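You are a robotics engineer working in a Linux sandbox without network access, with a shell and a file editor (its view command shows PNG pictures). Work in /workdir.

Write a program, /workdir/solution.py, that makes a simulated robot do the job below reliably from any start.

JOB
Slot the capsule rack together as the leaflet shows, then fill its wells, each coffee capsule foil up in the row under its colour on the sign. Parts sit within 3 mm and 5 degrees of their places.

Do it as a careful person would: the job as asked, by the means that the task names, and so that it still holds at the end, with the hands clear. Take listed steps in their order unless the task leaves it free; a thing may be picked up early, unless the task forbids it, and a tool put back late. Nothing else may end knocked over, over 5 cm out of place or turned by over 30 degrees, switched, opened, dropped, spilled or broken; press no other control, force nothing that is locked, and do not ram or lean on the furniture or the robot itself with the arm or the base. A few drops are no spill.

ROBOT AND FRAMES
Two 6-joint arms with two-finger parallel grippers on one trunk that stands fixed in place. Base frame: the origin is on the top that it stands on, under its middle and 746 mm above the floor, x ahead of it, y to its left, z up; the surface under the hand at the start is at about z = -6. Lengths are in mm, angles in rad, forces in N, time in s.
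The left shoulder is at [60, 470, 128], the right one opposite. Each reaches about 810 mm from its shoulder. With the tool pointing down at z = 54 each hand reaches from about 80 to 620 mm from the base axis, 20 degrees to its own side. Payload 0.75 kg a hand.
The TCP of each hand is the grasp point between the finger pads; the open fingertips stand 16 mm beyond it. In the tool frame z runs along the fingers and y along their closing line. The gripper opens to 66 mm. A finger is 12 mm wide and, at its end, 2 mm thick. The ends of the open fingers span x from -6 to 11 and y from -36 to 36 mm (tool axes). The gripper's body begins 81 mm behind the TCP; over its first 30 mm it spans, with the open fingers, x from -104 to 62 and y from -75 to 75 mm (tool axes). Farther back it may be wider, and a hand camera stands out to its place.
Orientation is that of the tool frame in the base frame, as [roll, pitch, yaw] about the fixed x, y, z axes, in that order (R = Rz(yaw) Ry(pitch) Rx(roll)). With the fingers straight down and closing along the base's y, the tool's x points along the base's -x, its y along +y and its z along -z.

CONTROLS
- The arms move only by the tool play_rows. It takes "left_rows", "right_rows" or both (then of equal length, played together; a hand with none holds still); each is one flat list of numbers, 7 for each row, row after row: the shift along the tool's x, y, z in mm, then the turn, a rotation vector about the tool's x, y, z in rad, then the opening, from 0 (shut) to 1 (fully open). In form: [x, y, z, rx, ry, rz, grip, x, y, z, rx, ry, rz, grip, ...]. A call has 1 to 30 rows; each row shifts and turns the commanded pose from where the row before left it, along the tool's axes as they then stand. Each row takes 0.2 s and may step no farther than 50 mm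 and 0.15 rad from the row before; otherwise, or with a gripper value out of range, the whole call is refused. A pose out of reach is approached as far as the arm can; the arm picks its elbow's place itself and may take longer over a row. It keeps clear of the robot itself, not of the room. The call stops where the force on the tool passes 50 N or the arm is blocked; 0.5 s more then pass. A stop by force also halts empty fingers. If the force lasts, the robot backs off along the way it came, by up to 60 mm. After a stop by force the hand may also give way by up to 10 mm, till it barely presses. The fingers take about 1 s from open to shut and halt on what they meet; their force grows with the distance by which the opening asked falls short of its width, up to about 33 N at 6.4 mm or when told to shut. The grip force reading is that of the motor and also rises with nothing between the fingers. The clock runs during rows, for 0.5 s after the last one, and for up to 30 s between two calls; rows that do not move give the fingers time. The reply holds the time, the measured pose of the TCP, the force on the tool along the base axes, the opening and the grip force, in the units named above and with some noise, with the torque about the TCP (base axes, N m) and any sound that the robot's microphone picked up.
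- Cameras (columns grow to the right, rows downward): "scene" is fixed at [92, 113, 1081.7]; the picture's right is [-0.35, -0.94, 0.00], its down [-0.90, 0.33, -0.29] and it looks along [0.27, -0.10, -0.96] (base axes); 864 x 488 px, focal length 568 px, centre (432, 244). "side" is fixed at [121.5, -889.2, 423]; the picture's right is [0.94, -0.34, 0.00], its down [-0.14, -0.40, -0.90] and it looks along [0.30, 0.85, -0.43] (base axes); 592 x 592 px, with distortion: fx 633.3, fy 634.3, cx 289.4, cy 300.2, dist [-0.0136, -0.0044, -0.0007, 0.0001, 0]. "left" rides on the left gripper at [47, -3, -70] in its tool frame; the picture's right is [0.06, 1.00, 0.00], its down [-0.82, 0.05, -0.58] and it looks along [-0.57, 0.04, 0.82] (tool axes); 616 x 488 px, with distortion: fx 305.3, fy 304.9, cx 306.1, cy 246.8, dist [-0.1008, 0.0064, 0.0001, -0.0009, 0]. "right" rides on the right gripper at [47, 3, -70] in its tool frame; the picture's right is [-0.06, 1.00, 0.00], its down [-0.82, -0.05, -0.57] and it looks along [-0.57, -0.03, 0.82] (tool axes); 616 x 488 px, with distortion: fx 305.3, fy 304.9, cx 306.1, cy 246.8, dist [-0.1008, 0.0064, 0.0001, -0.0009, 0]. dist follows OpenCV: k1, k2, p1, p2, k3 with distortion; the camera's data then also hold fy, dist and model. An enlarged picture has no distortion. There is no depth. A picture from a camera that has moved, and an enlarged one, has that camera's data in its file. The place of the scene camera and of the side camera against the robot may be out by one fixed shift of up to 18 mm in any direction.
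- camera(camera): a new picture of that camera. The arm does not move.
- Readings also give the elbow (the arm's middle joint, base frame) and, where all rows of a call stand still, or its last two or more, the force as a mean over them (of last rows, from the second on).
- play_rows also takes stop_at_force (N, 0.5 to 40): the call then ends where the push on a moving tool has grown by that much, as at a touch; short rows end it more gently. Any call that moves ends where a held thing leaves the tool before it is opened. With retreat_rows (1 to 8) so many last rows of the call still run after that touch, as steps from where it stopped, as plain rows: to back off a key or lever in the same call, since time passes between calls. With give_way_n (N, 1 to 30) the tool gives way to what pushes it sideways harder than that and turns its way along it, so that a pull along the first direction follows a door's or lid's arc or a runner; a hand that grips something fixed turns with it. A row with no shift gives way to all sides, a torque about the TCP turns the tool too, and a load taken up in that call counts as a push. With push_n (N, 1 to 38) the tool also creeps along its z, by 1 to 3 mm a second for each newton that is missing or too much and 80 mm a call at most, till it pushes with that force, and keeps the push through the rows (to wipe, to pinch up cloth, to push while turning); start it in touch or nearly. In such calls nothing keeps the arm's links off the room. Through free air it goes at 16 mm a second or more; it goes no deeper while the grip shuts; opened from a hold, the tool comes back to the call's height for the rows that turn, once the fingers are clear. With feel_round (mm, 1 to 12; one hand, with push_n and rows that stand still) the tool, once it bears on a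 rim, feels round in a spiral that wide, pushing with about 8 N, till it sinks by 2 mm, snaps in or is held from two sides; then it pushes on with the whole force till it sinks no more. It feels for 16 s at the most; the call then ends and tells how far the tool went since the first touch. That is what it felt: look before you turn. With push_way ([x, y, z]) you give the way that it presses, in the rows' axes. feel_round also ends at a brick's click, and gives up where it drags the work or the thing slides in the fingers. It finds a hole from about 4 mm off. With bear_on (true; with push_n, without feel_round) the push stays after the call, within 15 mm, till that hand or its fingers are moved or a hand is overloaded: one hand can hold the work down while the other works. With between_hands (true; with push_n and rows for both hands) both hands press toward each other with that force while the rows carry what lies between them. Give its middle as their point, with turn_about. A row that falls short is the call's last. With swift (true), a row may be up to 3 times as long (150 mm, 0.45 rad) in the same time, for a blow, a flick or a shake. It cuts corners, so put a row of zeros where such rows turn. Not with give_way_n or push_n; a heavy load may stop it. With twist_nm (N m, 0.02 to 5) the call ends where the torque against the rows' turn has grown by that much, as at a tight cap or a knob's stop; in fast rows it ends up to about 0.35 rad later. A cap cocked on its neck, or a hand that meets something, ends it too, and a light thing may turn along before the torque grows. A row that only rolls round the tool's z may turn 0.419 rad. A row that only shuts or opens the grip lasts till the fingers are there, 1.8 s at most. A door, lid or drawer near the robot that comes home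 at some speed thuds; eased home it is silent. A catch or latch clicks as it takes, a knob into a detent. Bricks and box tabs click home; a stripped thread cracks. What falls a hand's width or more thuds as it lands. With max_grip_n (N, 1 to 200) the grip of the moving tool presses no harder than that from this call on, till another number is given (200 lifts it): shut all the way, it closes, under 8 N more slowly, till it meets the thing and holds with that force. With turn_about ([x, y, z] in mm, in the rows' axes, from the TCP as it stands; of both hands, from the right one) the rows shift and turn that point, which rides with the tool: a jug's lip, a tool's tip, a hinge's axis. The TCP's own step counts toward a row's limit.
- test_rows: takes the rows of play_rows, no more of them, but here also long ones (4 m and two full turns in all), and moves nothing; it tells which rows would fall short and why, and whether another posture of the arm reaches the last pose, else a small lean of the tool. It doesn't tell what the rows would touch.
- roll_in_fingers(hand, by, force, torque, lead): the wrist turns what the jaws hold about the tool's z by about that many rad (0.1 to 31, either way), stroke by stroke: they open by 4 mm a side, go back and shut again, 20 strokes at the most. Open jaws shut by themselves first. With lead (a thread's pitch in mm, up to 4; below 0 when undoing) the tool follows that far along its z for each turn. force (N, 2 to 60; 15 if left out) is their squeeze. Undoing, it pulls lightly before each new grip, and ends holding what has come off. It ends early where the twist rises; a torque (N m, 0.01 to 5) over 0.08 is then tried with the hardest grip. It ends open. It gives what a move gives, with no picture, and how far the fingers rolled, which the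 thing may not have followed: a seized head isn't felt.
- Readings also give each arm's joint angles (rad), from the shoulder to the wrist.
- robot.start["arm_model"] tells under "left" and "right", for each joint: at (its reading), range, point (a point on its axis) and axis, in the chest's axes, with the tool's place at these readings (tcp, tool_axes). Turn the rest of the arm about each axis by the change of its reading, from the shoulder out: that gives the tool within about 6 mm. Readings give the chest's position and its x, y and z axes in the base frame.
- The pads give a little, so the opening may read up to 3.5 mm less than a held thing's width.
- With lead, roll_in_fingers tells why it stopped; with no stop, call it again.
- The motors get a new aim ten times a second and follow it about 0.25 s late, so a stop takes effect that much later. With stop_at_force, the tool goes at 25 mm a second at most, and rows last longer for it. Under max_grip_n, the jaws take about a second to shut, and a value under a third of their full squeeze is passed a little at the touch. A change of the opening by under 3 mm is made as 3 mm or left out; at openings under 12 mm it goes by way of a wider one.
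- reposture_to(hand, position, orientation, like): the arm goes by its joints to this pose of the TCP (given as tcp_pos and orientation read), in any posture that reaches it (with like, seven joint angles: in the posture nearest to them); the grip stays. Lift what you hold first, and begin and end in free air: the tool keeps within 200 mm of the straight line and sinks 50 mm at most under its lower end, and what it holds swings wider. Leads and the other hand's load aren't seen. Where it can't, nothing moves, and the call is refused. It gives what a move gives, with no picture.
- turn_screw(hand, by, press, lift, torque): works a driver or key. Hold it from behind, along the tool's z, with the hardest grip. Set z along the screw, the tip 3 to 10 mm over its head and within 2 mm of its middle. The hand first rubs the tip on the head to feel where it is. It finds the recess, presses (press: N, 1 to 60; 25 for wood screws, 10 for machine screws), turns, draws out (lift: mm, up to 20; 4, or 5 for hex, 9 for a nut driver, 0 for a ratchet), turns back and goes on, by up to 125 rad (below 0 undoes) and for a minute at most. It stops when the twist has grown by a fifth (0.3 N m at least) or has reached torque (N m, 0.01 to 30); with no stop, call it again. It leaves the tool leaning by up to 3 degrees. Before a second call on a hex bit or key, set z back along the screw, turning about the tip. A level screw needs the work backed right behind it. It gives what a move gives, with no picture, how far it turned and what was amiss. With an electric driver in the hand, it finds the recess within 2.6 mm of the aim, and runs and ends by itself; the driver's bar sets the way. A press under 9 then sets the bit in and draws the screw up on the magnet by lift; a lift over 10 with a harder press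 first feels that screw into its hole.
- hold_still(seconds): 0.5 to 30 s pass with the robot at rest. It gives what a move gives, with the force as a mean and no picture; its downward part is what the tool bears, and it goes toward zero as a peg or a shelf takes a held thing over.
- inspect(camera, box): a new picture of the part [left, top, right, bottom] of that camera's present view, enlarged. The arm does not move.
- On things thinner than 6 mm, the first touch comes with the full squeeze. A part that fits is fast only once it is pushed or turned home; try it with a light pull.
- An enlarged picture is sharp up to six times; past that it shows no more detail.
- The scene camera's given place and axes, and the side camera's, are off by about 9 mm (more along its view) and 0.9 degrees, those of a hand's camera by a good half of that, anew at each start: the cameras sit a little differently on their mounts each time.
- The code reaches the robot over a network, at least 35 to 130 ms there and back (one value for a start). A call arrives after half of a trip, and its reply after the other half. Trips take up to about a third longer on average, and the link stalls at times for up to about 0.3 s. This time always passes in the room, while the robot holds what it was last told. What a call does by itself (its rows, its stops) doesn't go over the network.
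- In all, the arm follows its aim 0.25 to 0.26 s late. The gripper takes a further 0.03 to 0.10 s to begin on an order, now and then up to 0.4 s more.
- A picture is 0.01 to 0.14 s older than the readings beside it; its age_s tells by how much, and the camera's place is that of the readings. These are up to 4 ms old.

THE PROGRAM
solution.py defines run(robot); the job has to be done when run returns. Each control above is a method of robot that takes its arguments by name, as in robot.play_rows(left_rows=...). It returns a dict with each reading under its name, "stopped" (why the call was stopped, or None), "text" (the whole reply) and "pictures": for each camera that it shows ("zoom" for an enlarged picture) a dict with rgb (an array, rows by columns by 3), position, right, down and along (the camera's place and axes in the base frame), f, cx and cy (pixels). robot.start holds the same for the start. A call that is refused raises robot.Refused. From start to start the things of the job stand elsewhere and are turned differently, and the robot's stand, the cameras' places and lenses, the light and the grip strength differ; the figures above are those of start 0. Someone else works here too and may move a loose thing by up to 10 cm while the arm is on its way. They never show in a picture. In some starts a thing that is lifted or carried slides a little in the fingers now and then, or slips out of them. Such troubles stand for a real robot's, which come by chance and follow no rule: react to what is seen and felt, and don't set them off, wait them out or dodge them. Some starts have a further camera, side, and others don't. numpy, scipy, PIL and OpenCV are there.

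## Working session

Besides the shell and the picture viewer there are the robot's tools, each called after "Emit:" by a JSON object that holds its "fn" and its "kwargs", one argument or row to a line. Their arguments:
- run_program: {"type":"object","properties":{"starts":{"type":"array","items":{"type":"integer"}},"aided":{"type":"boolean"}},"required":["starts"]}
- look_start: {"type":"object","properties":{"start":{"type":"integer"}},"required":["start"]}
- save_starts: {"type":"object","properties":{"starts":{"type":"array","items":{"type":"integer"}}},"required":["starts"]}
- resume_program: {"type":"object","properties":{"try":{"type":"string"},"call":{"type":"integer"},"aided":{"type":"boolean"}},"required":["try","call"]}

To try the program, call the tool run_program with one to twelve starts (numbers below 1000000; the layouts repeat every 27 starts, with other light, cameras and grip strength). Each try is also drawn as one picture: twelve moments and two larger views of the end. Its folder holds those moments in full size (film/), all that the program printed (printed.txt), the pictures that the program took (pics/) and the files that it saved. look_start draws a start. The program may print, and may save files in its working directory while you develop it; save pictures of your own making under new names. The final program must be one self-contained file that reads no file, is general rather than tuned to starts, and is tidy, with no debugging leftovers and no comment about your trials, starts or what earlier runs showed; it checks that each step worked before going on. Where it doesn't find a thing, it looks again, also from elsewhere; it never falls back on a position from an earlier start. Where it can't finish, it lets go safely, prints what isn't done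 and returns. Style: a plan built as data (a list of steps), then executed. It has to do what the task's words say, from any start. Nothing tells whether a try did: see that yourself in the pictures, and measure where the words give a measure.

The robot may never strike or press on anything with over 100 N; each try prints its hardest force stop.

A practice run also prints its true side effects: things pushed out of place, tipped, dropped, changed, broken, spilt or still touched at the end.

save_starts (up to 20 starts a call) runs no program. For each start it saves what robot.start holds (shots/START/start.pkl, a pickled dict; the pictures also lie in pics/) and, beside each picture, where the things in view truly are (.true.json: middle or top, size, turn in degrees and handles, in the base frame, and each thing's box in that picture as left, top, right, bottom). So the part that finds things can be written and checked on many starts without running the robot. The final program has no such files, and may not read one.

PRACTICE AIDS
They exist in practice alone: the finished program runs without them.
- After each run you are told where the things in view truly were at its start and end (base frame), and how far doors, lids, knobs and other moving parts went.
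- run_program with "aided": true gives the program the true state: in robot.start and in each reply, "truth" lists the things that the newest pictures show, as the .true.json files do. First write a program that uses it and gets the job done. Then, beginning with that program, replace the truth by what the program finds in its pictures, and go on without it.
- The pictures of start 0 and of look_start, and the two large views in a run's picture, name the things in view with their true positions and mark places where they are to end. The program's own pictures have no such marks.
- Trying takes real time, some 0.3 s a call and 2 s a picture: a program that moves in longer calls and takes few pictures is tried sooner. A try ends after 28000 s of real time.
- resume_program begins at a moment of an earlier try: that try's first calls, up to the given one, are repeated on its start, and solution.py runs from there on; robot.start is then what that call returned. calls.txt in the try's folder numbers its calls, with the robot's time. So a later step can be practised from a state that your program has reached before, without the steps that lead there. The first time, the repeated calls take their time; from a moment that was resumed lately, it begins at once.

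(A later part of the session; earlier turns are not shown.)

```bash
cd /workdir && cat p/e_arm.py p/f_world.py
```

```text
# --------------------------------------------------------------------------------------- arm

class Trouble(Exception):
    """A step did not work out; it is tried again from what is seen then."""


class Camera(Node):
    def __init__(self, name, parent, T, data, most_zoom):
        super().__init__(name, parent, T)
        self.f, self.centre = data["f"], np.array([data["cx"], data["cy"]])
        self.size = np.array(data["rgb"].shape[1::-1], float)
        self.bulge = data.get("dist", (0, 0))[:2]
        self.most_zoom = most_zoom

    def box_around(self, points):
        """The part of the view that shows these points of the room."""
        seen = apply(inv(self.pose()), points)
        flat = np.clip(seen[:, :2] / np.maximum(seen[:, 2:], 10), -1.5, 1.5)
        r2 = (flat ** 2).sum(1, keepdims=True)
        pixels = np.clip(flat * (1 + r2 * self.bulge[0] + r2 ** 2 * self.bulge[1]) * self.f + self.centre, 0, self.size)
        half = self.size / 2 * np.clip((np.ptp(pixels, axis=0) / self.size).max() * 1.1, 1 / self.most_zoom, 1)
        middle = np.clip((pixels.min(0) + pixels.max(0)) / 2, half, self.size - half)
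        return np.r_[middle - half, middle + half].tolist()


def given_pose(data):
    T = shift(*data["position"])
    T[:3, :3] = Rotation.from_matrix(np.column_stack([data["right"], data["down"], data["along"]])).as_matrix()
    return T


class Lead:
    """Learns how far each joint has to be told beyond its aim, against its weight and its friction."""

    def __init__(self, hand):
        self.hand = hand
        # For each joint: constant, by own torque, by direction, by both of these, by a load's torque.
        self.gains = np.array([[0, 0, 3, 0, 0], [-4, -3.5, 11, 1, -12], [-2, -1, 6, 0, -12]] + [[0, 0, 4, 0, -80]] * 3) / 1e3
        doubt = np.array([[2, 0, 2, 0, 0], [8, 2, 5, 1, 6], [6, 2, 4, 1, 6]] + [[3, 15, 2, 5, 50]] * 3) / 1e3
        self.P = np.array([np.diag(row ** 2) for row in doubt])

    def features(self, q, ways, load):
        _, upper, fore, wrist, _, _, tool = frames = link_frames(self.hand, q)
        pivots = np.array([T[:3, 3] for T in frames[:6]])
        axes = np.array([T[:3, k] for T, k in zip(frames, (Z, Y, Y, Z, Y, Z))])

        def torque(mass, point, joints):
            return np.cross(axes, pivots - point)[:, Z] * mass * 9.81e-3 * (np.arange(6) < joints)

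        own = (torque(0.8, apply(upper, [30, 0, 150]), 2) + torque(0.8, apply(fore, [0, 0, 150]), 3)
               + torque(0.7, apply(tool, [10, 0, -130]), 6))
        return np.c_[np.ones(6), own, ways, ways * abs(own), torque(load[0], apply(tool, load[1]), 6)]

    def predict(self, q, ways, load):
        return (self.features(q, ways, load) * self.gains).sum(1)

    def learn(self, q, ways, load, lead, travel):
        for j, x in enumerate(self.features(q, ways, load)):
            self.P[j, 0, 0] += 1e-6 * (0.1 + min(abs(travel).max() * 6, 2))
            if ways[j] * travel[j] > 0.0015 or ways[j] * (lead[j] - x @ self.gains[j]) > 0:
                gain = self.P[j] @ x / (x @ self.P[j] @ x + 0.002 ** 2)
                self.gains[j] += gain * np.clip(lead[j] - x @ self.gains[j], -0.015, 0.015)
                self.P[j] -= np.outer(gain, x @ self.P[j])


class Arm:
    """One arm with its gripper and camera. Joint angles q are the true ones, not the readings."""
    FULL_OPENING = 66.0
    WOBBLE = spread(0.6, 0.0025)
    JOINT_SETS = np.array(list(itertools.product((0, 1), repeat=6))[1:], float)
    LANDING = np.array([1.2, 1.5, 2.2, 2.2, 2.5, 2.2]) / 1e3

    def __init__(self, robot, hand, belief):
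        self.robot, self.hand, self.belief = robot, hand, belief
        at_shoulder = adjoint(SHOULDER[hand])
        self.base = belief.add(Node(hand + " base", None, I4), at_shoulder @ spread(2.5, (0.005, 0.005, 0)) @ at_shoulder.T)
        self.joints = belief.add(Joints(hand, self.base), np.diag([0.02, 0.008, 0.008, 0.05, 0.05, 0.05]) ** 2)
        self.tool = belief.add(Node(hand + " hand", self.joints, I4), self.WOBBLE)
        self.camera = belief.add(Camera(hand, self.tool, HAND_CAMERA[hand], robot.start["pictures"][hand], 3),
                                 spread((4, 4, 9), 0.007))
        self.lead, self.load = Lead(hand), (0.0, np.zeros(3))
        self.note(robot.start)
        self.opening, self.last_seen_at = self.width, self.q
        self.command, self.ways = None, np.zeros(6)

    @property
    def q(self):
        return self.joints.reading + self.joints.offset

    def note(self, reply):
        T = shift(*reply[self.hand + "_tcp_pos"])
        T[:3, :3] = Rotation.from_euler("xyz", reply[self.hand + "_orientation"]).as_matrix()
        self.joints.read(inverse(self.hand, T))
        self.width = reply[self.hand + "_gripper_width"]
        self.reply = reply  #DBG

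    def age(self):
        """What the joint offsets don't explain changes with the posture."""
        self.belief.fade(self.tool, np.exp(-norm(self.q - self.last_seen_at)), self.WOBBLE)
        self.last_seen_at = self.q

    def joints_for(self, T):
        return inverse(self.hand, inv(self.base.T) @ T @ inv(self.tool.T))

    def frames(self, q):
        *links, tool = (self.base.T @ T for T in link_frames(self.hand, q))
        return *links, tool @ self.tool.T

    def solids(self, q=None, width=None):
        _, upper, fore, _, wrist, _, tool = self.frames(self.q if q is None else q)
        return [(tool, fingers(round(self.width if width is None else width))[0]), (tool, HAND_BODY),
                (wrist, WRIST), (fore, FOREARM), (upper, UPPER_ARM)]

    def take_command(self):
        """Rows only give steps, so the commanded pose is first set to a known one."""
        self.command = forward(self.hand, self.joints.reading + self.lead.predict(self.q, np.zeros(6), self.load))
        self.note(self.robot.reposture_to(hand=self.hand, position=self.command[:3, 3].tolist(),
                                          orientation=Rotation.from_matrix(self.command[:3, :3]).as_euler("xyz").tolist()))

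    def play(self, postures, ways, free=True, **options):
        """One row for each posture, with the joints' lead for the ways that they go."""
        if self.command is None:
            self.take_command()
        before = self.q
        told = np.array([q - self.joints.offset + self.lead.predict(q, w, self.load) for q, w in zip(postures, ways)])
        rows = []
        for T in forward(self.hand, told):
            step = log6(inv(self.command) @ T)
            parts = int(max(norm(step[:3]) / 49, norm(step[3:]) / 0.148)) + 1
            for a, b in itertools.pairwise(exp6(np.linspace(0, step, parts + 1))):
                rows.append([*log6(inv(a) @ b).tolist(), min(self.opening / self.FULL_OPENING, 1.0)])
            self.command = T
        for first in range(0, len(rows), 30):
            reply = self.robot.play_rows(**{self.hand + "_rows": sum(rows[first:first + 30], [])}, **options)
            self.note(reply)
            if reply["stopped"]:
                log("STOP", reply["text"])  #DBG
                self.command = None
                raise Trouble(f"the {self.hand} arm was stopped: {reply['stopped']}")
        self.ways = ways[-1]
        trace(self, postures[-1], before, told[-1], free, len(rows))  #DBG
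        if free:
            if abs(self.q - postures[-1]).max() > 0.09:
                self.command = None
                raise Trouble(f"the {self.hand} arm did not get where it was sent")
            self.lead.learn(self.q, self.ways, self.load, told[-1] - self.joints.reading, self.q - before)

    def follow(self, postures, **options):
        steps = np.diff(postures, axis=0, prepend=[self.q])
        self.play(postures, np.sign(steps) * (abs(steps) > 1e-5), **options)

    def travel(self, corners):
        """Goes by the joints through these postures, easing off at each."""
        postures = []
        for a, b in itertools.pairwise([self.q, *corners]):
            path = forward(self.hand, np.linspace(a, b, 9))
            steps = log6(inv(path[:-1]) @ path[1:])
            rows = int(8 * max(norm(steps[:, :3], axis=1).max() / 42, norm(steps[:, 3:], axis=1).max() / 0.135))
            share = np.cumsum([0.5] + [1] * rows + [0.5, 0.15])
            postures += list(a + np.outer(share / share[-1], b - a))
        self.follow(postures)

    def glide(self, T, step=12.0, **options):
        """Takes the tool along a straight line, so many mm a row."""
        start = self.tool.pose()
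        move = log6(inv(start) @ T)
        rows = int(max(norm(move[:3]) / step, norm(move[3:]) / 0.08)) + 1
        self.follow(self.joints_for(start @ exp6(np.linspace(0, move, rows + 1)[1:])), **options)

    def miss(self, node, goal, tolerance):
        """How far a frame that rides on the tool is from its goal, in units of the tolerance."""
        return log6(inv(node.pose()) @ goal) / tolerance

    def steer(self, node, goal, tolerance, tries=8):
        """Nudges a frame on the tool to its goal. Each joint that moves lands a little off, so few are moved."""
        for _ in range(tries):
            error = self.miss(node, goal, tolerance)
            if norm(error) < 1:
                break
            J = adjoint(inv(node.pose()) @ self.joints.pose()) @ self.joints.sensitivity() / np.c_[tolerance]
            used = J * self.JOINT_SETS[:, None]
            steps = np.linalg.solve(used.swapaxes(1, 2) @ used + np.eye(6) / 0.1 ** 2, (error @ used)[..., None])
            cost = ((error - (used @ steps)[..., 0]) ** 2).sum(1) + ((used * self.LANDING) ** 2).sum((1, 2))
            self.follow([self.q + steps[cost.argmin(), :, 0]])
        log("   steer", _, self.miss(node, goal, 1) * U)  #DBG

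    def grip(self, opening, force=200):
        """Sets the fingers while the arm stands."""
        self.opening = opening
        if self.command is None:
            self.take_command()
        row = [0.0] * 6 + [min(opening / self.FULL_OPENING, 1.0)]
        self.note(self.robot.play_rows(**{self.hand + "_rows": row * 2}, max_grip_n=force))
        log("   grip", opening, "->", self.width, self.reply[self.hand + "_grip_force"], self.reply["stopped"])  #DBG
# ------------------------------------------------------------------------------------- world

class World:
    """All that is known of the table, and the looking that keeps it up to date."""
    MATCH = 0.42
    SURE = 0.55

    def __init__(self, robot):
        self.robot, self.belief = robot, Belief()
        self.arms = [Arm(robot, hand, self.belief) for hand in SHOULDER]
        scene = robot.start["pictures"]["scene"]
        self.scene = self.belief.add(Camera("scene", None, given_pose(scene), scene, 6), spread(14, 0.013))
        self.ground = self.belief.add(Node("top of the mat", None, shift(z=2)), spread((0, 0, 9), 0))
        self.mat, self.holder = Node("mat", None, I4, MAT), Node("holder", None, I4, KIT)
        self.foot = Node("foot", None, I4, FOOT)
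        self.parts = [Node(name, None, I4, shape) for name, (shape, _) in RACKED.items()]
        self.parts += [Node(f"shelf {k + 1}", None, I4, SHELF) for k in range(len(PINS))]
        for colour, k in itertools.product(HUES, range(len(PINS))):
            self.parts.append(Node(f"{colour} capsule {k + 1}", None, I4, CAPSULE))
            self.parts[-1].colour = colour
        self.fitted = []
        self.sharpest = {}
        self.record = None

    @property
    def things(self):
        """Everything whose place is known."""
        return [thing for thing in (self.foot, self.holder, *self.parts) if thing.parent is not None]

    def other(self, arm):
        return self.arms[arm is self.arms[0]]

    def held_by(self, arm):
        return next((part for part in self.parts if part.parent is arm.tool), None)

    def solids(self, without=()):
        solids = [(I4, STAND)] + [(thing.pose(), thing.shape) for thing in self.things if thing not in without]
        return solids + [solid for arm in self.arms if arm not in without for solid in arm.solids()]

    def loosen(self, thing, covariance):
        self.belief.loosen(thing, covariance)
        self.sharpest.pop(thing, None)

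    def photograph(self, camera, points=None):
        box = [0, 0, *camera.size.tolist()] if points is None else camera.box_around(points)
        data = self.robot.inspect(camera=camera.name, box=box)["pictures"]["zoom"]
        for arm in self.arms:
            if camera is arm.camera:
                arm.joints.read(inverse(arm.hand, given_pose(data) @ inv(HAND_CAMERA[arm.hand])))
            arm.age()
        shot(self, camera, data)  #DBG
        return Picture(camera, data)

    def match(self, picture, thing, slack=spread(0.25, 0.002)):
        expected, covariance = self.belief.expect(picture.camera, thing)
        back = inv(picture.camera.pose())
        solids = [(back @ T, shape) for T, shape in self.solids([thing])
                  if shape is not HAND_BODY or norm((back @ T)[:3, 3]) > 120]
        return picture.fit(thing.shape, expected, covariance + slack, solids)

    def accept(self, picture, thing, fit):
        """Takes in a fit, unless it only repeats what the fixed camera has shown before."""
        expected, covariance = self.belief.expect(picture.camera, thing)
        jump = log6(inv(expected) @ fit.T)
        surprise = jump @ np.linalg.solve(covariance + spread(0.25, 0.003), jump)
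        seen(self, picture, thing, fit, jump, surprise)  #DBG
        if surprise > 30:
            if picture.camera is not self.scene:
                slip = adjoint(inv(picture.camera.parent.pose()) @ thing.pose()) @ jump
                self.belief.loosen(picture.camera.parent, np.outer(slip, slip) / (4 + norm(slip) ** 2))
            if self.record is None:
                jump *= (1, 1, 0, 0, 0, 1) if thing in (self.foot, self.holder) else 1
                self.loosen(thing, np.outer(jump, jump) + np.diag(jump ** 2) / 4)
        if picture.camera is self.scene and all(thing.parent is not arm.tool for arm in self.arms):
            if picture.f < 1.3 * self.sharpest.get(thing, 0):
                return
            self.sharpest[thing] = picture.f
        self.belief.update(picture.camera, thing, fit.T, fit.information, fit.pull)
        if self.record is not None:
            self.record.append(([arm.joints.reading for arm in self.arms], picture, thing))
            picture.maps.clear()

    def measure(self, picture, thing):
        """True if the thing is where it is thought to be or near it, False if not, None if it is hidden."""
        fit = self.match(picture, thing)
        if not fit.count:
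            return None
        if fit.score < self.SURE:
            wider = self.match(picture, thing, spread(4, np.minimum(4 / np.ptp(thing.shape.bounds, axis=0)[[1, 0, 0]], 0.08)))
            if wider.score > max(self.SURE, fit.score + 0.2) and wider.count > 40:
                fit = wider
        if fit.score < self.MATCH:
            seen(self, picture, thing, fit, None, 0)  #DBG
            return False if fit.count > 30 else None
        self.accept(picture, thing, fit)
        return True

    def look(self, camera, things, also=(), margin=12.0):
        """Measures things in a new picture framed on them; `also` are measured where they show in it."""
        points = np.vstack([apply(t.pose(), t.shape.corners + margin * np.sign(t.shape.corners)) for t in things])
        picture = self.photograph(camera, points)
        return {thing: self.measure(picture, thing) for thing in dict.fromkeys([*also, *things])}

    def lay(self, thing, T):
        """Supposes a thing to lie at about this place: on the mat, beside it or across its edge."""
        T = inv(self.ground.T) @ T
        corners = apply(T, thing.shape.corners)
        T[Z, 3] -= corners[:, Z].min()
        height, tilt = 0.4, 0.3 / thing.shape.bounds[1, X]
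        if self.mat.parent is not None:
            out = (abs(apply(inv(self.mat.T), corners)) - MAT.bounds[1])[:, :2].max(1)
            if out.min() > 3:
                T[Z, 3] -= MAT_THICKNESS
            elif out.mean() > -8:
                T[Z, 3] -= 3
                height, tilt = 3, 0.2
        upright = adjoint(shift(*-T[:3, 3]) @ T).T
        thing.parent, thing.T = self.ground, T
        self.belief.add(thing, upright @ spread((200, 200, height), (tilt, tilt, 0.3)) @ upright.T)
        self.belief.update(self.scene, thing, inv(self.scene.T) @ thing.pose(),
                           upright @ spread((1 / 5, 1 / 5, 0), (0, 0, 1 / 0.03)) @ upright.T)
        self.sharpest.pop(thing, None)

    def has_colour(self, picture, thing, fit):
        ring = apply(turn(Z, np.arange(24) * np.pi / 12), [14, 0, 6])
        return thing.colour is None or picture.flavour(apply(fit.T, ring)) == thing.colour

    def find(self, things):
        """Searches the whole table for these things; gives those that weren't found."""
        for thing in things:
            thing.parent = None
        picture = self.photograph(self.scene)
        top = TopView(picture, self.ground.T[Z, 3])

        @functools.cache
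        def places(shape):
            sweep = {CAPSULE: 0.01, KIT: 2 * np.pi}.get(shape, np.pi)
            count = {CAPSULE: 45, SHELF: 14}.get(shape, 3)
            return top.scan(shape, shift(z=-shape.bounds[0, Z]), np.arange(0, sweep, 0.045), count)

        def first_sight(thing, T):
            middle = apply(T, thing.shape.bounds.mean(0))
            if any(other.shape.distance(apply(inv(other.pose()), [middle]))[0] < 8 for other in self.things):
                return 0.0, T
            self.lay(thing, T)
            fit = self.match(picture, thing)
            thing.parent = None
            return fit.score * self.has_colour(picture, thing, fit), T

        for thing in things:
            ranked = sorted((first_sight(thing, T) for T in places(thing.shape)), key=lambda pair: -pair[0])
            for score, T in ranked[:3]:
                if score > self.SURE and self.confirm(thing, T):
                    break
        return [thing for thing in things if thing.parent is None]

    def confirm(self, thing, T):
        """Checks a supposed place in an enlarged picture."""
        self.lay(thing, T)
        close = self.photograph(self.scene, apply(T, thing.shape.corners + 20 * np.sign(thing.shape.corners)))
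        fit = self.match(close, thing)
        if fit.score < self.MATCH or not self.has_colour(close, thing, fit):
            seen(self, close, thing, fit, None, 0)  #DBG
            thing.parent = None
            return False
        if thing is self.foot:
            lettering = np.array([[(x, y, 7) for x in range(-45, 46, 3)] for y in range(-120, -98, 2)], float)
            front, back = (close.colours(close.pixels(apply(fit.T, lettering * (1, s, 1)))).std() for s in (1, -1))
            if back > front:
                self.lay(thing, T @ turn(Z, np.pi))
                fit = self.match(close, thing)
        self.accept(close, thing, fit)
        return True

    def find_mat(self):
        picture = self.photograph(self.scene)
        T = TopView(picture, self.ground.T[Z, 3]).scan(MAT, I4, np.arange(-0.6, 0.6, 0.01), 1)[0]
        self.mat.parent, self.mat.T = self.ground, inv(self.ground.T) @ T
        self.belief.add(self.mat, spread((30, 30, 0), (0, 0, 0.02)))
        fit = self.match(picture, self.mat)
        if fit.score < self.MATCH:
            self.mat.parent = None
            raise Trouble("the mat wasn't found")
        self.belief.update(self.scene, self.mat, fit.T, np.diag([1, 0.05, 0, 0, 0, 1e5]))

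    def unpack_holder(self):
        """From here on, each part in the holder is followed by itself."""
        self.holder.shape = HOLDER
        for part in self.parts[:len(RACKED)]:
            part.parent, part.T = self.holder, RACKED[part.name][1]
            self.belief.add(part, spread((2, 0.5, 0.3), (0.015, 0.002, 0.004)))

    def replay(self, rewind):
        """Measures the recorded pictures anew and takes them in again, now that the large errors are known."""
        def stand(readings):
            for arm, reading in zip(self.arms, readings):
                arm.joints.read(reading)
                arm.age()

        record, self.record, fits = self.record, None, []
        present = [arm.joints.reading for arm in self.arms]
        for readings, picture, thing in record:
            stand(readings)
            fits.append(self.match(picture, thing, spread(0.7, 0.004)))
            picture.maps.clear()
        rewind()
        for (readings, picture, thing), fit in zip(record, fits):
            stand(readings)
            if fit.score > self.MATCH:
                self.belief.update(picture.camera, thing, fit.T, fit.information, fit.pull)
        self.belief.correct(self.belief.pending)
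        stand(present)
```

```bash
cd /workdir && cat p/g_planner.py
```

```text
# ------------------------------------------------------------------------------------ grasps

class Handling:
    """How a kind of part is gripped and fitted."""

    def __init__(self, grasps, turns, width, slack, force, mass, entry, tolerance):
        self.grasps, self.costs = (np.array(column) for column in zip(*grasps))
        self.symmetries = turn(Z, np.arange(turns) * 2 * np.pi / turns)
        self.width, self.opening, self.force, self.mass = width, width + slack, force, mass
        self.entry, self.tolerance = entry, np.array(tolerance)


def pinch(point, depth, yaw, lean):
    """The tool's pose on a part: the fingertips reach so deep past the point, and lean about their closing line."""
    return shift(*point) @ turn(Z, yaw) @ turn(Y, lean) @ DOWN @ shift(-2.5, 0, depth - 17)


def board_grasps(points, balance, depth):
    return [(pinch((x, 0, z), depth, yaw, lean), lean ** 2 + ((x - balance) / 35) ** 2)
            for x, z in points for yaw in (0, np.pi) for lean in np.radians(range(-60, 61, 10))]


# A shelf is taken by the bridge between two wells: there is no room for a finger behind it on the rack.
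SHELF_GRASPS = [(pinch((30, 0, 5.5 * abs(np.sin(lean)) - 0.5), 0, yaw, lean), 1.5 * lean ** 2)
                for yaw in (-np.pi / 2, np.pi / 2) for lean in np.radians(range(-40, 41, 10))]
CAPSULE_GRASPS = [(pinch((0, 0, 11.5), 8, 0, lean), lean ** 2) for lean in np.radians(range(-50, 51, 10))]
HANDLING = {
    SIDE: Handling(board_grasps([(-16, -33), (15, -9), (29, -9), (50, 12), (66, 15)], 29, 15), turns=1, width=12,
                   slack=16, force=200, mass=0.13, entry=10, tolerance=(0.6, 0.5, 1.3, 0.03, 0.01, 0.0045)),
    RAIL: Handling(board_grasps([(x, 7.5) for x in (0, 22, 44)], 0, 7), turns=2, width=6,
                   slack=16, force=200, mass=0.025, entry=31, tolerance=(0.6, 0.7, 1.5, 0.04, 0.012, 0.007)),
    SIGN: Handling(board_grasps([(x, 21) for x in (-44, -22, 0, 22, 44)], 0, 15), turns=1, width=6,
                   slack=16, force=200, mass=0.06, entry=32, tolerance=(0.7, 0.7, 1.5, 0.04, 0.012, 0.007)),
    SHELF: Handling(SHELF_GRASPS, turns=2, width=24, slack=16, force=200, mass=0.09, entry=12,
                    tolerance=(0.7, 0.7, 1.5, 0.03, 0.012, 0.007)),
    CAPSULE: Handling(CAPSULE_GRASPS, turns=24, width=43, slack=11, force=9, mass=0.012, entry=WELL_DEPTH,
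                      tolerance=(0.9, 0.9, 2, 0.05, 0.05, 1)),
}


def strain(q):
    """The cost of a posture: high near the ends of the joints' ranges, endless beyond them."""
    room = leeway(q)
    return np.where(room > 0.02, 0.06 / (abs(room) + 0.03) + 0.05 * q[..., 3] ** 2, np.inf)


class Holds:
    """The ways in which an arm can hold a part at one place; clearance is checked only for the likely ones."""

    def __init__(self, planner, arm, part, T):
        handling = HANDLING[part.shape]
        self.planner, self.arm, self.part, self.T = planner, arm, part, T
        grasps, costs = handling.grasps, handling.costs
        if part.parent is arm.tool:
            grasps, costs = inv(part.T)[None], np.zeros(1)
        self.grasps = handling.symmetries @ grasps[:, None]
        self.cost = costs[:, None] / 2 + np.maximum(strain(arm.joints_for(T @ self.grasps)),
                                                    strain(arm.joints_for(shift(z=35) @ T @ self.grasps)))
        self.checked = set()

    @property
    def best(self):
        return self.cost.min(1)

    def grasp(self, k):
        return self.grasps[k, self.cost[k].argmin()]

    def settled(self, k):
        """Whether the cost of this grasp is final; if not, its clearance is added in."""
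        key = k, self.cost[k].argmin()
        if key in self.checked:
            return True
        self.checked.add(key)
        room = self.planner.room_at(self.arm, self.part, self.T, self.grasps[key])
        self.cost[key] += max(2 / room - 0.3, 0) if room > 1 else np.inf
        return False


def cheapest(costs, settled):
    """The index of the lowest cost that stays so when it is checked, or None."""
    while True:
        table = costs()
        index = np.unravel_index(table.argmin(), table.shape)
        if not np.isfinite(table[index]):
            return None
        if settled(*index):
            return index


# ----------------------------------------------------------------------------------- planner

def tucked(q):
    return np.array([q[0], -0.7, 1.8, 0, 1.6, q[5]])


class Planner:
    """Finds grasps, viewpoints and ways that keep clear of everything."""
    MARGIN = 25.0
    FAR = 45.0

    def __init__(self, world):
        self.world = world
        self.random = np.random.default_rng(0)

    def obstacles(self, without):
        mat = self.world.mat.pose()
        return self.world.solids(without) + [(mat, MAT), (mat, TABLE), (mat, BACKDROP)]

    def gap(self, points, solids):
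        """For each set of points, its least distance from the solids, up to FAR."""
        gaps = np.full(points.shape[:2], self.FAR)
        low, high = points.min((0, 1)), points.max((0, 1))
        for T, shape in solids:
            corners = apply(T, shape.corners)
            a, b = corners.min(0) - self.FAR, corners.max(0) + self.FAR
            if (a < high).all() and (b > low).all():
                near = ((points > a) & (points < b)).all(2)
                gaps[near] = np.minimum(gaps[near], shape.distance(apply(inv(T), points[near])))
        return gaps.min(1)

    def clearance(self, arm, postures, width, solids, load=None, step=22):
        """How far the arm, with a load (pose on the tool, shape), keeps from the solids and from itself."""
        _, upper, fore, _, wrist, _, tool = arm.frames(postures)
        hand = [fingers(round(width))[1][::1 if step < 20 else 3], HAND_BODY.points(step)]
        hand = apply(tool, np.vstack(hand + ([apply(load[0], load[1].points(step))] if load else [])))
        links = apply(wrist, WRIST.points(40)), apply(fore, FOREARM.points(45)), apply(upper, UPPER_ARM.corners[1::2])
        gaps = self.gap(np.concatenate([hand, *links], 1), solids)
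        for frame, shape in ((upper, UPPER_ARM), (fore, FOREARM)):
            own = shape.distance(apply(inv(frame), hand[:, ::3]).reshape(-1, 3)).reshape(len(hand), -1)
            gaps = np.minimum(gaps, 8 * own.min(1))
        return gaps

    def way_up(self, arm, T, width, solids, load=None):
        """How far the tool has to rise from T to be in the clear, or None if it can't."""
        lifts = np.array([30, 42, 55, 70, 90, 115, 145, 180])
        postures = arm.joints_for(shift(z=lifts) @ T)
        reach = np.cumprod(leeway(postures) > 0).sum()
        if reach:
            gaps = np.minimum(self.clearance(arm, postures[:reach], width, solids, load), 19)
            if gaps.max() > 11:
                return lifts[gaps.argmax()]
        return None

    def room_at(self, arm, part, T, grasp):
        """The least clearance of the hand in taking or leaving the part at T."""
        opening = HANDLING[part.shape].opening
        solids, itself = self.obstacles([part, *self.world.arms]), [(T, part.shape)]
        empty = self.way_up(arm, T @ grasp, opening, solids + itself)
        laden = empty and self.way_up(arm, T @ grasp, opening, solids, (inv(grasp), part.shape))
        if not laden:
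            return 0.0
        tools = shift(z=np.linspace(0, max(empty, laden), 5)[:-1]) @ T @ grasp
        return min(self.clearance(arm, arm.joints_for(tools), opening, solids, step=12).min(),
                   self.gap(apply(tools, HAND_BODY.points(12)), solids + itself).min() - 4)

    def route(self, arm, goal):
        """Postures that lead to the goal, directly or over the top, or None."""
        part, start = self.world.held_by(arm), arm.q
        solids, load = self.obstacles([arm, part]), part and (part.T, part.shape)
        width, ends = max(arm.width, arm.opening), np.array([start, goal])
        at_ends, places = self.clearance(arm, ends, width, solids, load), forward(arm.hand, ends)[:, :3, 3]

        @functools.cache
        def free(a, b):
            postures = np.linspace(a, b, 2 + int(length([a, b]) / 18))
            away = norm(forward(arm.hand, postures)[:, None, :3, 3] - places, axis=2)
            needed = np.minimum((at_ends - 3 + 0.15 * away).min(1), self.MARGIN)
            return (self.clearance(arm, postures, width, solids, load) >= needed).all()

        def length(corners):
            return norm(np.diff(corners, axis=0) * (500, 500, 400, 180, 220, 120), axis=1).sum()

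        def raised(q):
            higher = [q - (0, a, 0, 0, 0, 0) for a in (0.12, 0.3)] + [(q + tucked(q)) / 2, tucked(q)]
            higher += list(inverse(arm.hand, shift(z=[50, 120, 200]) @ forward(arm.hand, q)))
            return [[]] + [[tuple(p)] for p in higher if leeway(p) > 0]

        ways = [[tuple(start), *a, *b, tuple(goal)] for a in raised(start) for b in raised(goal)]
        ways += [[*way[:2], tuple(tucked(start)), tuple(tucked(goal)), *way[2:]] for way in ways if len(way) == 4]
        for way in sorted(ways, key=lambda way: length(way) + 40 * len(way)):
            if all(free(*leg) for leg in sorted(itertools.pairwise(way), key=length)):
                return np.array(way[1:])
        return None

    def vantages(self, arm, points, distances, facing=None, extra=()):
        """Postures from which the arm's camera sees the points, with the share of them that it sees."""
        count, uniform = 4000, self.random.uniform
        cameras = (shift(*points.mean(0)) @ turn(Z, uniform(-np.pi, np.pi, count)) @ turn(Y, uniform(0.25, 1.15, count))
                   @ shift(z=uniform(*distances, count)) @ DOWN @ turn(Z, uniform(-np.pi, np.pi, count)) @ turn(X, -0.4))
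        postures = arm.joints_for(cameras @ inv(arm.camera.T))
        usable = leeway(postures) > 0.1
        if facing is not None:
            usable &= unit(cameras[:, :3, 3] - points.mean(0)) @ facing > 0.4
        solids = self.world.solids([arm]) + list(extra)
        some = np.flatnonzero(usable)[:120]
        if not len(some):
            return []
        some = some[self.clearance(arm, postures[some], 66, self.obstacles([arm]) + list(extra)) > 40][:60]
        found = []
        for q, camera in zip(postures[some], cameras[some]):
            eye, local = camera[:3, 3], apply(inv(camera), points)
            framed = (abs(local[:, :2]) < local[:, 2:] * (1.1, 0.85)).all(1)
            clear = in_sight(eye, points + 3 * unit(eye - points), solids + arm.solids(q, 66)[:1])
            found.append((q, np.mean(framed & clear)))
        return found

    def direct(self, arms, part, here, there):
        """The best (cost, arm, grasp) for one arm to bring the part from here to there, or None."""
        found = []
        for arm in arms:
            ends = [Holds(self, arm, part, T) for T in ([there] if part.parent is arm.tool else [there, here])]
            index = cheapest(lambda: sum(end.best for end in ends), lambda k: all(end.settled(k) for end in ends))
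            if index:
                found.append((sum(end.best[index] for end in ends), arm, ends[-1].grasp(*index)))
        return min(found, key=lambda option: option[0], default=None)

    def handover(self, giver, part, there):
        """(cost, giver's grasp, taker's grasp, the part's pose in the air) for passing it on, or None."""
        taker, handling = self.world.other(giver), HANDLING[part.shape]
        give, take = Holds(self, giver, part, part.pose()), Holds(self, taker, part, there)
        if part.parent is giver.tool:
            give.cost[:], give.checked = 0, {(0, 0)}
        pairs, meetings = np.zeros((len(give.cost), *take.cost.shape)), {}
        fingers_solid, finger_points = fingers(handling.opening)
        hand = apply(shift(z=[0, -25, -50]), np.vstack([finger_points[::3], HAND_BODY.points(22)]))

        def settled(i, j, s):
            a, b = give.grasp(i), take.grasps[j, s]
            if all(self.gap(hand, [(T, fingers_solid), (T, HAND_BODY)]).min() > 12 for T in (inv(a) @ b, inv(b) @ a)):
                if not (give.settled(i) and take.settled(j)):
                    return False
                meetings[i, j, s] = self.meeting(part, {giver: a, taker: b})
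            pairs[i, j, s] = np.inf if meetings.get((i, j, s)) is None else 0
            return not pairs[i, j, s]

        index = cheapest(lambda: give.best[:, None, None] + take.best[:, None] + pairs, settled)
        return index and (give.best[index[0]] + take.best[index[1]], give.grasp(index[0]), take.grasps[index[1:]],
                          meetings[index])

    def meeting(self, part, grasps):
        """A pose in the air at which both arms can hold the part, or None."""
        x, y, z, yaw = np.mgrid[220:381:80, -80:81:80, 170:331:80, 0:6.28:0.26].reshape(4, -1)
        poses = shift(x, y, z) @ turn(Z, yaw)
        postures = {arm: arm.joints_for(poses[:, None] @ grasp @ shift(z=[0, -60])) for arm, grasp in grasps.items()}
        cost = sum(strain(q).max(1) for q in postures.values()) + z / 2000
        solids = self.obstacles([part, *grasps])
        for k in np.argsort(cost)[:min(np.isfinite(cost).sum(), 40)]:
            if all(self.clearance(arm, q[k], 40, solids, (inv(grasps[arm]), part.shape)).min() > self.MARGIN
                   for arm, q in postures.items()):
                (a, qa), (b, qb) = postures.items()
                if self.clearance(a, qa[k], 40, b.solids(qb[k, 0])[2:]).min() > self.MARGIN:
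                    return poses[k]
        return None

    def free_places(self, part):
        """Level, empty places to put the part down, those between the arms first."""
        x, y, yaw = np.mgrid[-330:150:12, -330:331:30, 0:(0.1 if part.shape is CAPSULE else 3.1):np.pi / 4].reshape(3, -1)
        poses, mat = shift(x, y, -part.shape.bounds[0, Z]) @ turn(Z, yaw), self.world.mat.pose()
        inside = apply(poses, part.shape.corners)[..., X] - MAT.bounds[0, X]
        poses[inside.max(1) < 0, Z, 3] -= MAT_THICKNESS
        poses = mat @ poses[(inside.min(1) > 6) | (inside.max(1) < -12)]
        gaps = self.gap(apply(poses, part.shape.points(30)), self.world.solids([part, *self.world.arms]))
        reach = np.max([norm(poses[:, :2, 3] - T[:2, 3], axis=1) for T in SHOULDER.values()], 0)
        places = []
        for k in np.argsort(reach + abs(poses[:, X, 3] - 200) / 2 - gaps):
            if gaps[k] > 22 and poses[k, X, 3] > 90 and all(norm(poses[k, :2, 3] - T[:2, 3]) > 40 for T in places):
                places.append(poses[k])
        return places[:20]

    def stopover(self, arms, part, there):
        """(cost, arm, grasp, place) for putting the part down where it can be taken on to there, or None."""
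        for place in self.free_places(part):
            first = self.direct(arms, part, part.pose(), place)
            if first:
                second = self.direct(self.world.arms, Node(part.name, None, I4, part.shape), place, there)
                if second:
                    return first[0] + second[0], *first[1:], place
        return None
```

```bash
cd /workdir && cat p/h_skills.py p/i_plan.py p/z_dbg.py mock.py build.py ed.py; ls runs; cat opt.json
```

```text
# ------------------------------------------------------------------------------------ skills

class Worker:
    """Carries out the steps of the plan."""

    def __init__(self, robot):
        self.world = World(robot)
        self.planner = Planner(self.world)
        self.belief, self.arms = self.world.belief, self.world.arms
        self.seated = {"foot": self.world.foot}
        self.columns = None

    def move(self, arm, goal):
        way = self.planner.route(arm, goal)
        if way is None:
            snapshot(self, "noway", (arm, goal))  #DBG
            raise Trouble(f"there is no clear way for the {arm.hand} arm")
        arm.travel(way)

    def rest_posture(self, arm):
        return tucked([0.9 if arm.hand == "left" else -0.9, 0, 0, 0, 0, 0])

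    def park(self, arm):
        if abs(arm.q - self.rest_posture(arm)).max() > 0.15:
            self.move(arm, self.rest_posture(arm))

    def clear_view(self):
        for arm in self.arms:
            arm.travel([arm.q - (0, 0.25, 0, 0, 0, 0), tucked(arm.q), self.rest_posture(arm)])

    def survey(self):
        world = self.world
        missing = world.find([world.foot, world.holder])
        if not missing:
            world.find_mat()
            missing = world.find(world.parts[len(RACKED):])
        if missing:
            raise Trouble("not found: " + ", ".join(thing.name for thing in missing))

    def calibrate(self):
        """Each hand looks at the foot and at a part on its side, from postures that differ much."""
        world, rewind = self.world, self.belief.bookmark()
        world.record = []
        dump(world)  #DBG
        for arm in self.arms:
            shelves = [part for part in world.things if part.shape is SHELF]
            near = min([world.holder] + shelves, key=lambda t: norm(t.pose()[:2, 3] - SHOULDER[arm.hand][:2, 3] - (400, 0)))
            good = 0
            for thing, count in ((world.foot, 6), (near, 2)):
                views = self.planner.vantages(arm, apply(thing.pose(), thing.shape.corners[1::2]), (200, 340))
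                most = max((share for _, share in views), default=0)
                views = [q for q, share in views if share >= 0.7 * most]
                chosen = []
                while views and len(chosen) < count:
                    views.sort(key=lambda q: norm((np.array([arm.q, *chosen]) - q) * (2, 2, 2, 1.5, 1.5, 0.6), axis=1).min())
                    chosen.append(views.pop())
                while chosen:
                    chosen.sort(key=lambda q: -abs(q - arm.q).max())
                    way = self.planner.route(arm, chosen.pop())
                    if way is not None:
                        arm.travel(way)
                        good += bool(world.look(arm.camera, [thing], margin=45 if good < 2 else 15)[thing])
            self.park(arm)
        world.replay(rewind)
        world.unpack_holder()
        dump(world)  #DBG

    def watch(self, arm, points, facing=None, extra=()):
        """Brings the arm's camera to where it sees these points well; False if there is no such place."""
        arm.opening = arm.FULL_OPENING
        for distances in ((170, 270), (250, 420)):
            views = self.planner.vantages(arm, points, distances, facing, extra)
            for q, share in sorted(views, key=lambda view: 0.02 * norm(view[0] - arm.q) - view[1])[:4]:
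                way = self.planner.route(arm, q) if share > 0.35 else None
                if way is not None:
                    arm.travel(way)
                    return True
        return False

    def read_sign(self):
        sign = self.seated["sign"]
        spots = np.array([np.linspace(p.mean(0) - (18, 0, 0), p.mean(0) + (18, 0, 0), 12) for p in PATCHES])
        for arm in self.arms:
            if self.watch(arm, apply(sign.pose(), np.vstack(spots)), -sign.pose()[:3, Y]):
                picture = self.world.photograph(arm.camera, apply(sign.pose(), 1.2 * SIGN.corners))
                self.world.measure(picture, sign)
                colours = [picture.flavour(apply(inv(arm.camera.pose()) @ sign.pose(), row)) for row in spots]
                log("sign", colours)  #DBG
                if set(colours) == set(HUES):
                    self.columns = colours
                    return
                self.park(arm)
        raise Trouble("the sign couldn't be read")

    def above(self, arm, T):
        """The tool's pose straight above T that is in the clear."""
        part = self.world.held_by(arm)
        lift = self.planner.way_up(arm, T, max(arm.opening, arm.width if part else 0),
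                                   self.planner.obstacles([part, *self.arms]), part and (part.T, part.shape))
        return shift(z=lift or 30) @ T

    def close_on(self, arm, part, grasp):
        handling = HANDLING[part.shape]
        arm.grip(0, handling.force)
        if abs(arm.width - handling.width) > 5:
            arm.grip(handling.opening)
            raise Trouble(f"the fingers missed the {part.name}")
        on_part = adjoint(grasp)
        self.world.loosen(part, on_part @ spread((0.7, 1.2, 0.5), (0.02, 0.02, 0.015)) @ on_part.T)
        self.belief.attach(part, arm.tool)
        arm.load = (handling.mass, part.T[:3, 3])

    def let_go(self, arm, part, support):
        self.belief.attach(part, support)
        arm.load = (0.0, np.zeros(3))
        arm.grip(HANDLING[part.shape].opening - 3)
        self.world.loosen(part, spread(1, (0.03, 0.03 if part.shape is CAPSULE else 0.01, 0.01)))

    def pick(self, arm, part, grasp):
        log("PICK", arm.hand, part.name, log6(grasp @ DOWN) * U)  #DBG
        world, planned = self.world, part.pose()
        self.park(world.other(arm))
        arm.opening = HANDLING[part.shape].opening
        self.move(arm, arm.joints_for(self.above(arm, planned @ grasp)))
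        if not world.look(arm.camera, [part]) [part] or norm((part.pose() - planned)[:3, 3]) > 8:
            raise Trouble(f"the {part.name} isn't where it was")
        over = shift(z=14 if part.shape in (SHELF, CAPSULE) else 20)
        arm.glide(over @ part.pose() @ grasp)
        world.look(arm.camera, [part])
        tolerance = np.array([1.2, 1, 1.5, 0.03, 0.03, 0.02])
        arm.steer(arm.tool, over @ part.pose() @ grasp, 1.5 * tolerance, 3)
        arm.glide(shift(z=1) @ part.pose() @ grasp, 6)
        arm.steer(arm.tool, part.pose() @ grasp, tolerance, 4)
        self.close_on(arm, part, grasp)
        top = self.above(arm, arm.tool.pose())
        arm.glide(top, 6)
        self.check_hold(arm, part)

    def check_hold(self, arm, part):
        if abs(arm.width - HANDLING[part.shape].width) > 5:
            raise Trouble(f"the {part.name} has left the fingers")
        on_part = adjoint(inv(part.T))
        self.world.loosen(part, on_part @ spread((0.7, 0.2, 0.7), (0.01, 0.03, 0.005)) @ on_part.T)
        self.world.look(arm.camera, [part])
        log("   in hand", log6(inv(part.T) @ DOWN) * U)  #DBG

    def aim(self, arm, part, T):
        """Of the poses in which the part looks like T, the one that suits the arm best."""
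        found = self.planner.direct([arm], part, None, T)
        if not found:
            raise Trouble(f"the {arm.hand} arm can't bring the {part.name} to its place")
        return found[2] @ part.T

    def put_down(self, arm, part, place):
        log("PUT", arm.hand, part.name, place[:3, 3])  #DBG
        place = place @ self.aim(arm, part, place)
        self.move(arm, arm.joints_for(self.above(arm, place @ inv(part.T))))
        self.check_hold(arm, part)
        arm.glide(shift(z=6) @ place @ inv(part.T))
        arm.glide(shift(z=-2.5) @ place @ inv(part.T), 3, free=False)
        self.let_go(arm, part, self.world.ground)
        arm.glide(self.above(arm, arm.tool.pose()), 8)
        self.world.look(arm.camera, [part])

    def hand_over(self, giver, part, grasp, meeting):
        log("HANDOVER", giver.hand, part.name, log6(grasp @ DOWN) * U, log6(meeting) * U)  #DBG
        taker = self.world.other(giver)
        self.move(giver, giver.joints_for(meeting @ inv(part.T)))
        self.check_hold(giver, part)
        self.world.look(self.world.scene, [part])
        taker.opening = HANDLING[part.shape].opening
        self.move(taker, taker.joints_for(part.pose() @ grasp @ shift(z=-60)))
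        for back in (35, 0):
            self.world.look(taker.camera, [part])
            taker.glide(part.pose() @ grasp @ shift(z=-back), 8)
            taker.steer(taker.tool, part.pose() @ grasp @ shift(z=-back), np.array([2, 1, 2, 0.03, 0.04, 0.02]), 4)
        self.close_on(taker, part, grasp)
        giver.load = (0.0, np.zeros(3))
        giver.grip(HANDLING[part.shape].opening)
        giver.glide(giver.tool.pose() @ shift(z=-60), 10)
        self.park(giver)
        self.check_hold(taker, part)

    def insert(self, arm, part, support, seat, guides):
        """Lowers the held part into its seat, watching it against the parts that guide it."""
        log("INSERT", arm.hand, part.name)  #DBG
        world, handling, helper = self.world, HANDLING[part.shape], self.world.other(arm)
        symmetry = self.aim(arm, part, seat())
        sole = Node("sole", part, shift(z=part.shape.bounds[0, Z]))
        cameras = [arm.camera, world.scene]

        def goal(height):
            return shift(z=height) @ seat() @ symmetry

        def observe():
            for camera in cameras:
                world.look(camera, [part], guides, margin=30)
            log("   off", log6(inv(goal(0) @ sole.T) @ sole.pose()) * U, "+-", np.sqrt(np.diag(self.belief.expect(support, part)[1])) * U)  #DBG

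        self.move(arm, arm.joints_for(self.above(arm, goal(0) @ inv(part.T))))
        self.check_hold(arm, part)
        if part.shape is not CAPSULE:
            rim = part.shape.points(22)
            rim = apply(goal(handling.entry + 3), rim[rim[:, Z] < rim[:, Z].min() + 1])
            if self.watch(helper, rim, extra=arm.solids(arm.joints_for(goal(0) @ inv(part.T)))):
                cameras.append(helper.camera)
        for _ in range(4):
            observe()
            arm.glide(goal(handling.entry + 5) @ inv(part.T), 6)
            observe()
            # The first millimetres are made by the shoulder alone, as that lands the truest.
            swing = np.cross(link_frames(arm.hand, arm.q)[0][:3, Y], (sole.pose() - SHOULDER[arm.hand])[:3, 3])
            ahead = shift(*swing[:2] * 3.5 / swing[Z])
            arm.steer(sole, ahead @ goal(handling.entry + 3) @ sole.T, handling.tolerance, 12)
            observe()  #DBG
            arm.follow([arm.q - (0, depth / swing[Z], 0, 0, 0, 0) for depth in (3, 5, 7)], free=False)
            log("   dip", log6(inv(goal(0) @ sole.T) @ sole.pose()) * U)  #DBG
            arm.glide(goal(-3) @ inv(part.T), 3, free=False)
            log("   down", log6(inv(goal(0) @ sole.T) @ sole.pose()) * U)  #DBG
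            self.check_hold(arm, part)
            observe()
            if abs(apply(part.pose(), part.shape.corners) - apply(goal(0), part.shape.corners))[:, Z].max() < 3:
                break
            arm.glide(goal(handling.entry + 8) @ inv(part.T), 4)
        else:
            raise Trouble(f"the {part.name} doesn't go in")
        self.let_go(arm, part, support)
        arm.glide(self.above(arm, arm.tool.pose()), 6)
        observe()

    def bring(self, part, support, seat, guides):
        """Takes the part to its seat, by way of the other hand or of a stopover where one arm can't."""
        planner = self.planner
        for _ in range(5):
            holder = [arm for arm in self.arms if part.parent is arm.tool]
            direct = planner.direct(holder or self.arms, part, part.pose(), seat())
            if direct and holder:
                return self.insert(holder[0], part, support, seat, guides)
            if direct:
                self.pick(direct[1], part, direct[2])
            elif part.shape in (SHELF, CAPSULE):
                found = planner.stopover(holder or self.arms, part, seat())
                if not found:
                    break
                if holder:
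                    self.put_down(found[1], part, found[3])
                else:
                    self.pick(found[1], part, found[2])
            else:
                options = [(*option, arm) for arm in holder or self.arms if (option := planner.handover(arm, part, seat()))]
                if not options:
                    break
                _, first, second, meeting, giver = min(options, key=lambda option: option[0])
                if holder:
                    self.hand_over(giver, part, second, meeting)
                else:
                    self.pick(giver, part, first)
        raise Trouble(f"no way was found to bring the {part.name} to its place")

    def fit(self, name, shape, support, T, guides=(), column=None):
        support, guides = self.seated[support], [self.seated[guide] for guide in guides]
        colour = None if column is None else self.columns[column]
        loose = [part for part in self.world.things
                 if part.shape is shape and part.colour == colour and part not in self.seated.values()]

        def seat():
            return support.pose() @ T

        part = min(loose, key=lambda part: (self.planner.direct(self.arms, part, part.pose(), seat()) or [99])[0])
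        self.bring(part, support, seat, [support, *guides])
        self.seated[name] = part
# -------------------------------------------------------------------------------------- plan

def make_plan():
    """The leaflet's steps as (what it is, the worker's method, its arguments)."""
    level, sides = 77.0, ("left side", "right side")
    rows = list(zip(("top", "second", "third", "bottom"), PINS[::-1], TREADS[::-1]))
    parts = [(name, SIDE, "foot", shift(x, 0, level) @ turn(Z, np.pi / 2)) for name, x in zip(sides, (-SPAN, SPAN))]
    parts += [("rail", RAIL, "foot", shift(0, RAIL_SLOT, level - 15), sides),
              ("sign", SIGN, "foot", shift(0, SIGN_SLOT, level + 79), sides)]
    parts += [(f"{row} shelf", SHELF, "foot", shift(0, y, level + z + 8), sides) for row, y, z in rows]
    capsules = [(f"capsule {k + 1} of the {row} shelf", CAPSULE, f"{row} shelf", shift(x, 0, 20 - WELL_DEPTH), (), k)
                for row, _, _ in rows for k, x in enumerate(WELLS)]
    return ([("clear the view", Worker.clear_view, ()), ("find the parts", Worker.survey, ()),
             ("calibrate the arms", Worker.calibrate, ())]
            + [("fit the " + step[0], Worker.fit, step) for step in parts]
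            + [("read the sign", Worker.read_sign, ())]
            + [("put in " + step[0], Worker.fit, step) for step in capsules])


def run(robot):
    robot = Counted(robot)  #DBG
    worker, plan = Worker(robot), make_plan()
    if "from" in OPT: worker = restore(OPT["from"][0] + "/s/%d.pkl" % OPT["from"][1], robot)[0]  #DBG
    for k, (title, action, arguments) in enumerate(plan):
        if not OPT.get("from", [0, 0])[1] <= k < OPT.get("steps", 99): continue  #DBG
        log("=====", k, title, "cpu %.0f" % time.process_time(), "calls", robot.calls); snapshot(worker, k)  #DBG
        try:
            action(worker, *arguments)
        except Trouble as trouble:
            print("Not done:", title, trouble)
            log("TROUBLE", trouble); snapshot(worker, "trouble%d" % k)  #DBG
            break
    flush()  #DBG
import os, pickle, time
np.set_printoptions(precision=1, suppress=True, linewidth=200)
U = np.array([1, 1, 1, 1e3, 1e3, 1e3])
DBG = dict(f=None, n=0, img=None, t=0.0, dir=None, save=True)
def _p(name):
    if DBG['dir'] is None: DBG['dir'] = os.getcwd()
    return os.path.join(DBG['dir'], name)
def log(*a):
    if not DBG['save']:
        if DBG.get('echo'): print(*a)
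        return
    with open(_p('log.txt'), 'a') as f: print('%6.1f' % DBG['t'], *a, file=f)
def trace(arm, target, before, told, free, n):
    DBG['t'] = arm.reply['time']
    if not DBG['save']: return
    extra = [l for l in arm.reply['text'].split('\n') if not l.startswith(('time', 'left', 'right', 'chest'))]
    if extra: log('TEXT', extra)
    with open(_p('trace.pkl'), 'ab') as f: pickle.dump((DBG['t'], arm.hand, target, before, arm.q, told - arm.joints.reading, arm.ways, free, n, arm.load, arm.width, arm.reply[arm.hand + '_force']), f)
def flush():
    if DBG['img'] is not None and DBG['save']:
        os.makedirs(_p('o'), exist_ok=True)
        cv2.imwrite(_p('o/%03d.jpg' % DBG['n']), DBG['img'][..., ::-1], [cv2.IMWRITE_JPEG_QUALITY, 92, cv2.IMWRITE_JPEG_SAMPLING_FACTOR, 0x111111])
def shot(world, camera, data):
    flush(); DBG['n'] += 1; DBG['img'] = np.array(data['rgb']).copy()
def seen(world, pic, thing, fit, jump, surprise):
    log('     #%d' % DBG['n'], pic.camera.name, thing.name, '%.2f/%d' % (fit.score, fit.count), 'REJECT' if jump is None else jump * U, '%.0f' % surprise + '!' * int(surprise > 30))
    if DBG['img'] is None: return
    back = inv(pic.camera.pose())
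    P = pic.visible(thing.shape, fit.T, [(back @ T, s) for T, s in world.solids([thing]) if s is not HAND_BODY or norm((back @ T)[:3, 3]) > 120], 3)[0]
    for u in pic.pixels(apply(fit.T, P)).astype(int): DBG['img'][u[1], u[0]] = (255, 0, 0) if jump is None else (0, 255, 0)
import json
OPT = json.load(open('/workdir/opt.json'))
cv2.setNumThreads(1)
def dump(world):
    for a in world.arms: log('CAL', a.hand, a.joints.offset * 1e3, log6(inv(HAND_CAMERA[a.hand]) @ a.camera.T) * U, log6(a.joints.parent.T) * U)
    if DBG['save']: pickle.dump({t.name: t.pose() for t in world.things + [world.mat]}, open(_p('layout.pkl'), 'wb'))
def snapshot(worker, tag, extra=None):
    if not DBG['save']: return
    names = {id(v): k for k, v in globals().items() if isinstance(v, Shape) or (isinstance(v, type) and v.__module__ == Shape.__module__)}
    names[id(worker.world.robot)] = '@robot'
    class P(pickle.Pickler):
        def persistent_id(s, o): return '@none' if isinstance(o, Picture) else names.get(id(o))
    os.makedirs(_p('s'), exist_ok=True)
    with open(_p('s/%s.pkl' % tag), 'wb') as f: P(f).dump((worker, extra))
def restore(path, robot=None):
    class L(pickle.Unpickler):
        def persistent_load(s, k): return robot if k == '@robot' else None if k == '@none' else globals()[k]
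    return L(open(path, 'rb')).load()
class Counted:
    def __init__(s, robot): s.robot = robot; s.start = robot.start; s.Refused = robot.Refused; s.calls = 0
    def __getattr__(s, k):
        f = getattr(s.robot, k)
        def g(**a):
            s.calls += 1
            return f(**a)
        return g
import sys;sys.path.insert(0,'/workdir/src')
from dbg import *
import sol,glob
DBG['save']=False
class Fake:
    def __init__(s): s.start=pickle.load(open('shots/0/start.pkl','rb'))
def make(path):
    wk=Worker(Fake());w=wk.world;L=pickle.load(open(path,'rb'));w.ground.T=shift(z=L['mat'][2,3])
    for t in [w.mat,w.foot,w.holder]+w.parts[4:]:
        t.parent=w.ground;t.T=inv(w.ground.T)@L[t.name];w.belief.add(t,spread(.1,.001))
    for a in w.arms:a.joints.read(wk.rest_posture(a))
    return wk
ROWS=[0]
def play(s,P,W,free=True,**k):
    assert leeway(np.array(P)).min()>-.06,leeway(np.array(P)).min()
    s.joints.read(P[-1]+(0 if free else np.array([0,-.004,0,0,0,0])));ROWS[0]+=len(P)+3
    if s.opening:s.width=s.opening
def close_on(s,arm,part,grasp):
    arm.opening=0;arm.width=HANDLING[part.shape].width;s.belief.attach(part,arm.tool)
def grip(s,o,force=0): s.opening=s.width=o
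Arm.play=play;Arm.grip=grip;Worker.close_on=close_on
World.look=lambda s,c,things,also=(),margin=0:{t:True for t in [*things,*also]}
World.replay=lambda s,p:None
def rs(s):
    sign=s.seated['sign']
    if not any(s.watch(a,apply(sign.pose(),np.vstack(PATCHES)),-sign.pose()[:3,1]) for a in s.arms):print('NOSIGN')
    s.columns=list(HUES)
Worker.read_sign=rs
OUT=[]
def lg(*a):
    if a[0] in('PICK','HANDOVER'):OUT.append(a[0][0].lower()+a[1][0].upper()+'%d'%np.degrees(np.arccos(min(1,exp6(a[3]/U)[2,2]))+.01))
    if a[0] in('PUT','NOVIEW'):OUT.append(a[0])
sol.log=lg
if __name__=='__main__':
  for path in sys.argv[1:]:
    wk=make(path);t=time.time();OUT.clear();ROWS[0]=0
    for k,(title,act,args) in list(enumerate(make_plan()))[2:]:
        OUT.append('|')
        try: act(wk,*args)
        except Trouble as e: OUT.append(f'TROUBLE {title}: {e}');break
    print(path,'%.0fs cpu %.0fs sim'%(time.time()-t,ROWS[0]*.2),' '.join(OUT))
import glob,sys,re
final='final' in sys.argv
out=[]
for f in sorted(glob.glob('/workdir/p/*.py')):
    if final and f.endswith('_dbg.py'): continue
    out.append(''.join(l for l in open(f) if not(final and '#DBG' in l)).strip('\n')+'\n')
txt='\n\n'.join(out)
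open('/workdir/sol.py','w').write(txt)
if 'lib' not in sys.argv: open('/workdir/solution.py','w').write(txt)
compile(txt,'sol','exec');print(txt.count('\n'),'lines')
def sub(f,a,b):
    import glob
    f=glob.glob('/workdir/p/'+f+'_*.py')[0]
    s=open(f).read();assert s.count(a)==1,(f,a,s.count(a));open(f,'w').write(s.replace(a,b))
def cut(f,a,b,new):
    """replace from the start of a up to (not including) b"""
    import glob
    f=glob.glob('/workdir/p/'+f+'_*.py')[0]
    s=open(f).read();assert s.count(a)==1,(f,a,s.count(a));i=s.index(a);j=s.index(b,i+1) if b else len(s);open(f,'w').write(s[:i]+new+s[j:])
003_start2
004_start2
005_start16
005_start3
006_start3
007_start12
007_start29
007_start3
007_start35
007_start6
007_start9
008_start3
009_start3
010_start3
{}
```

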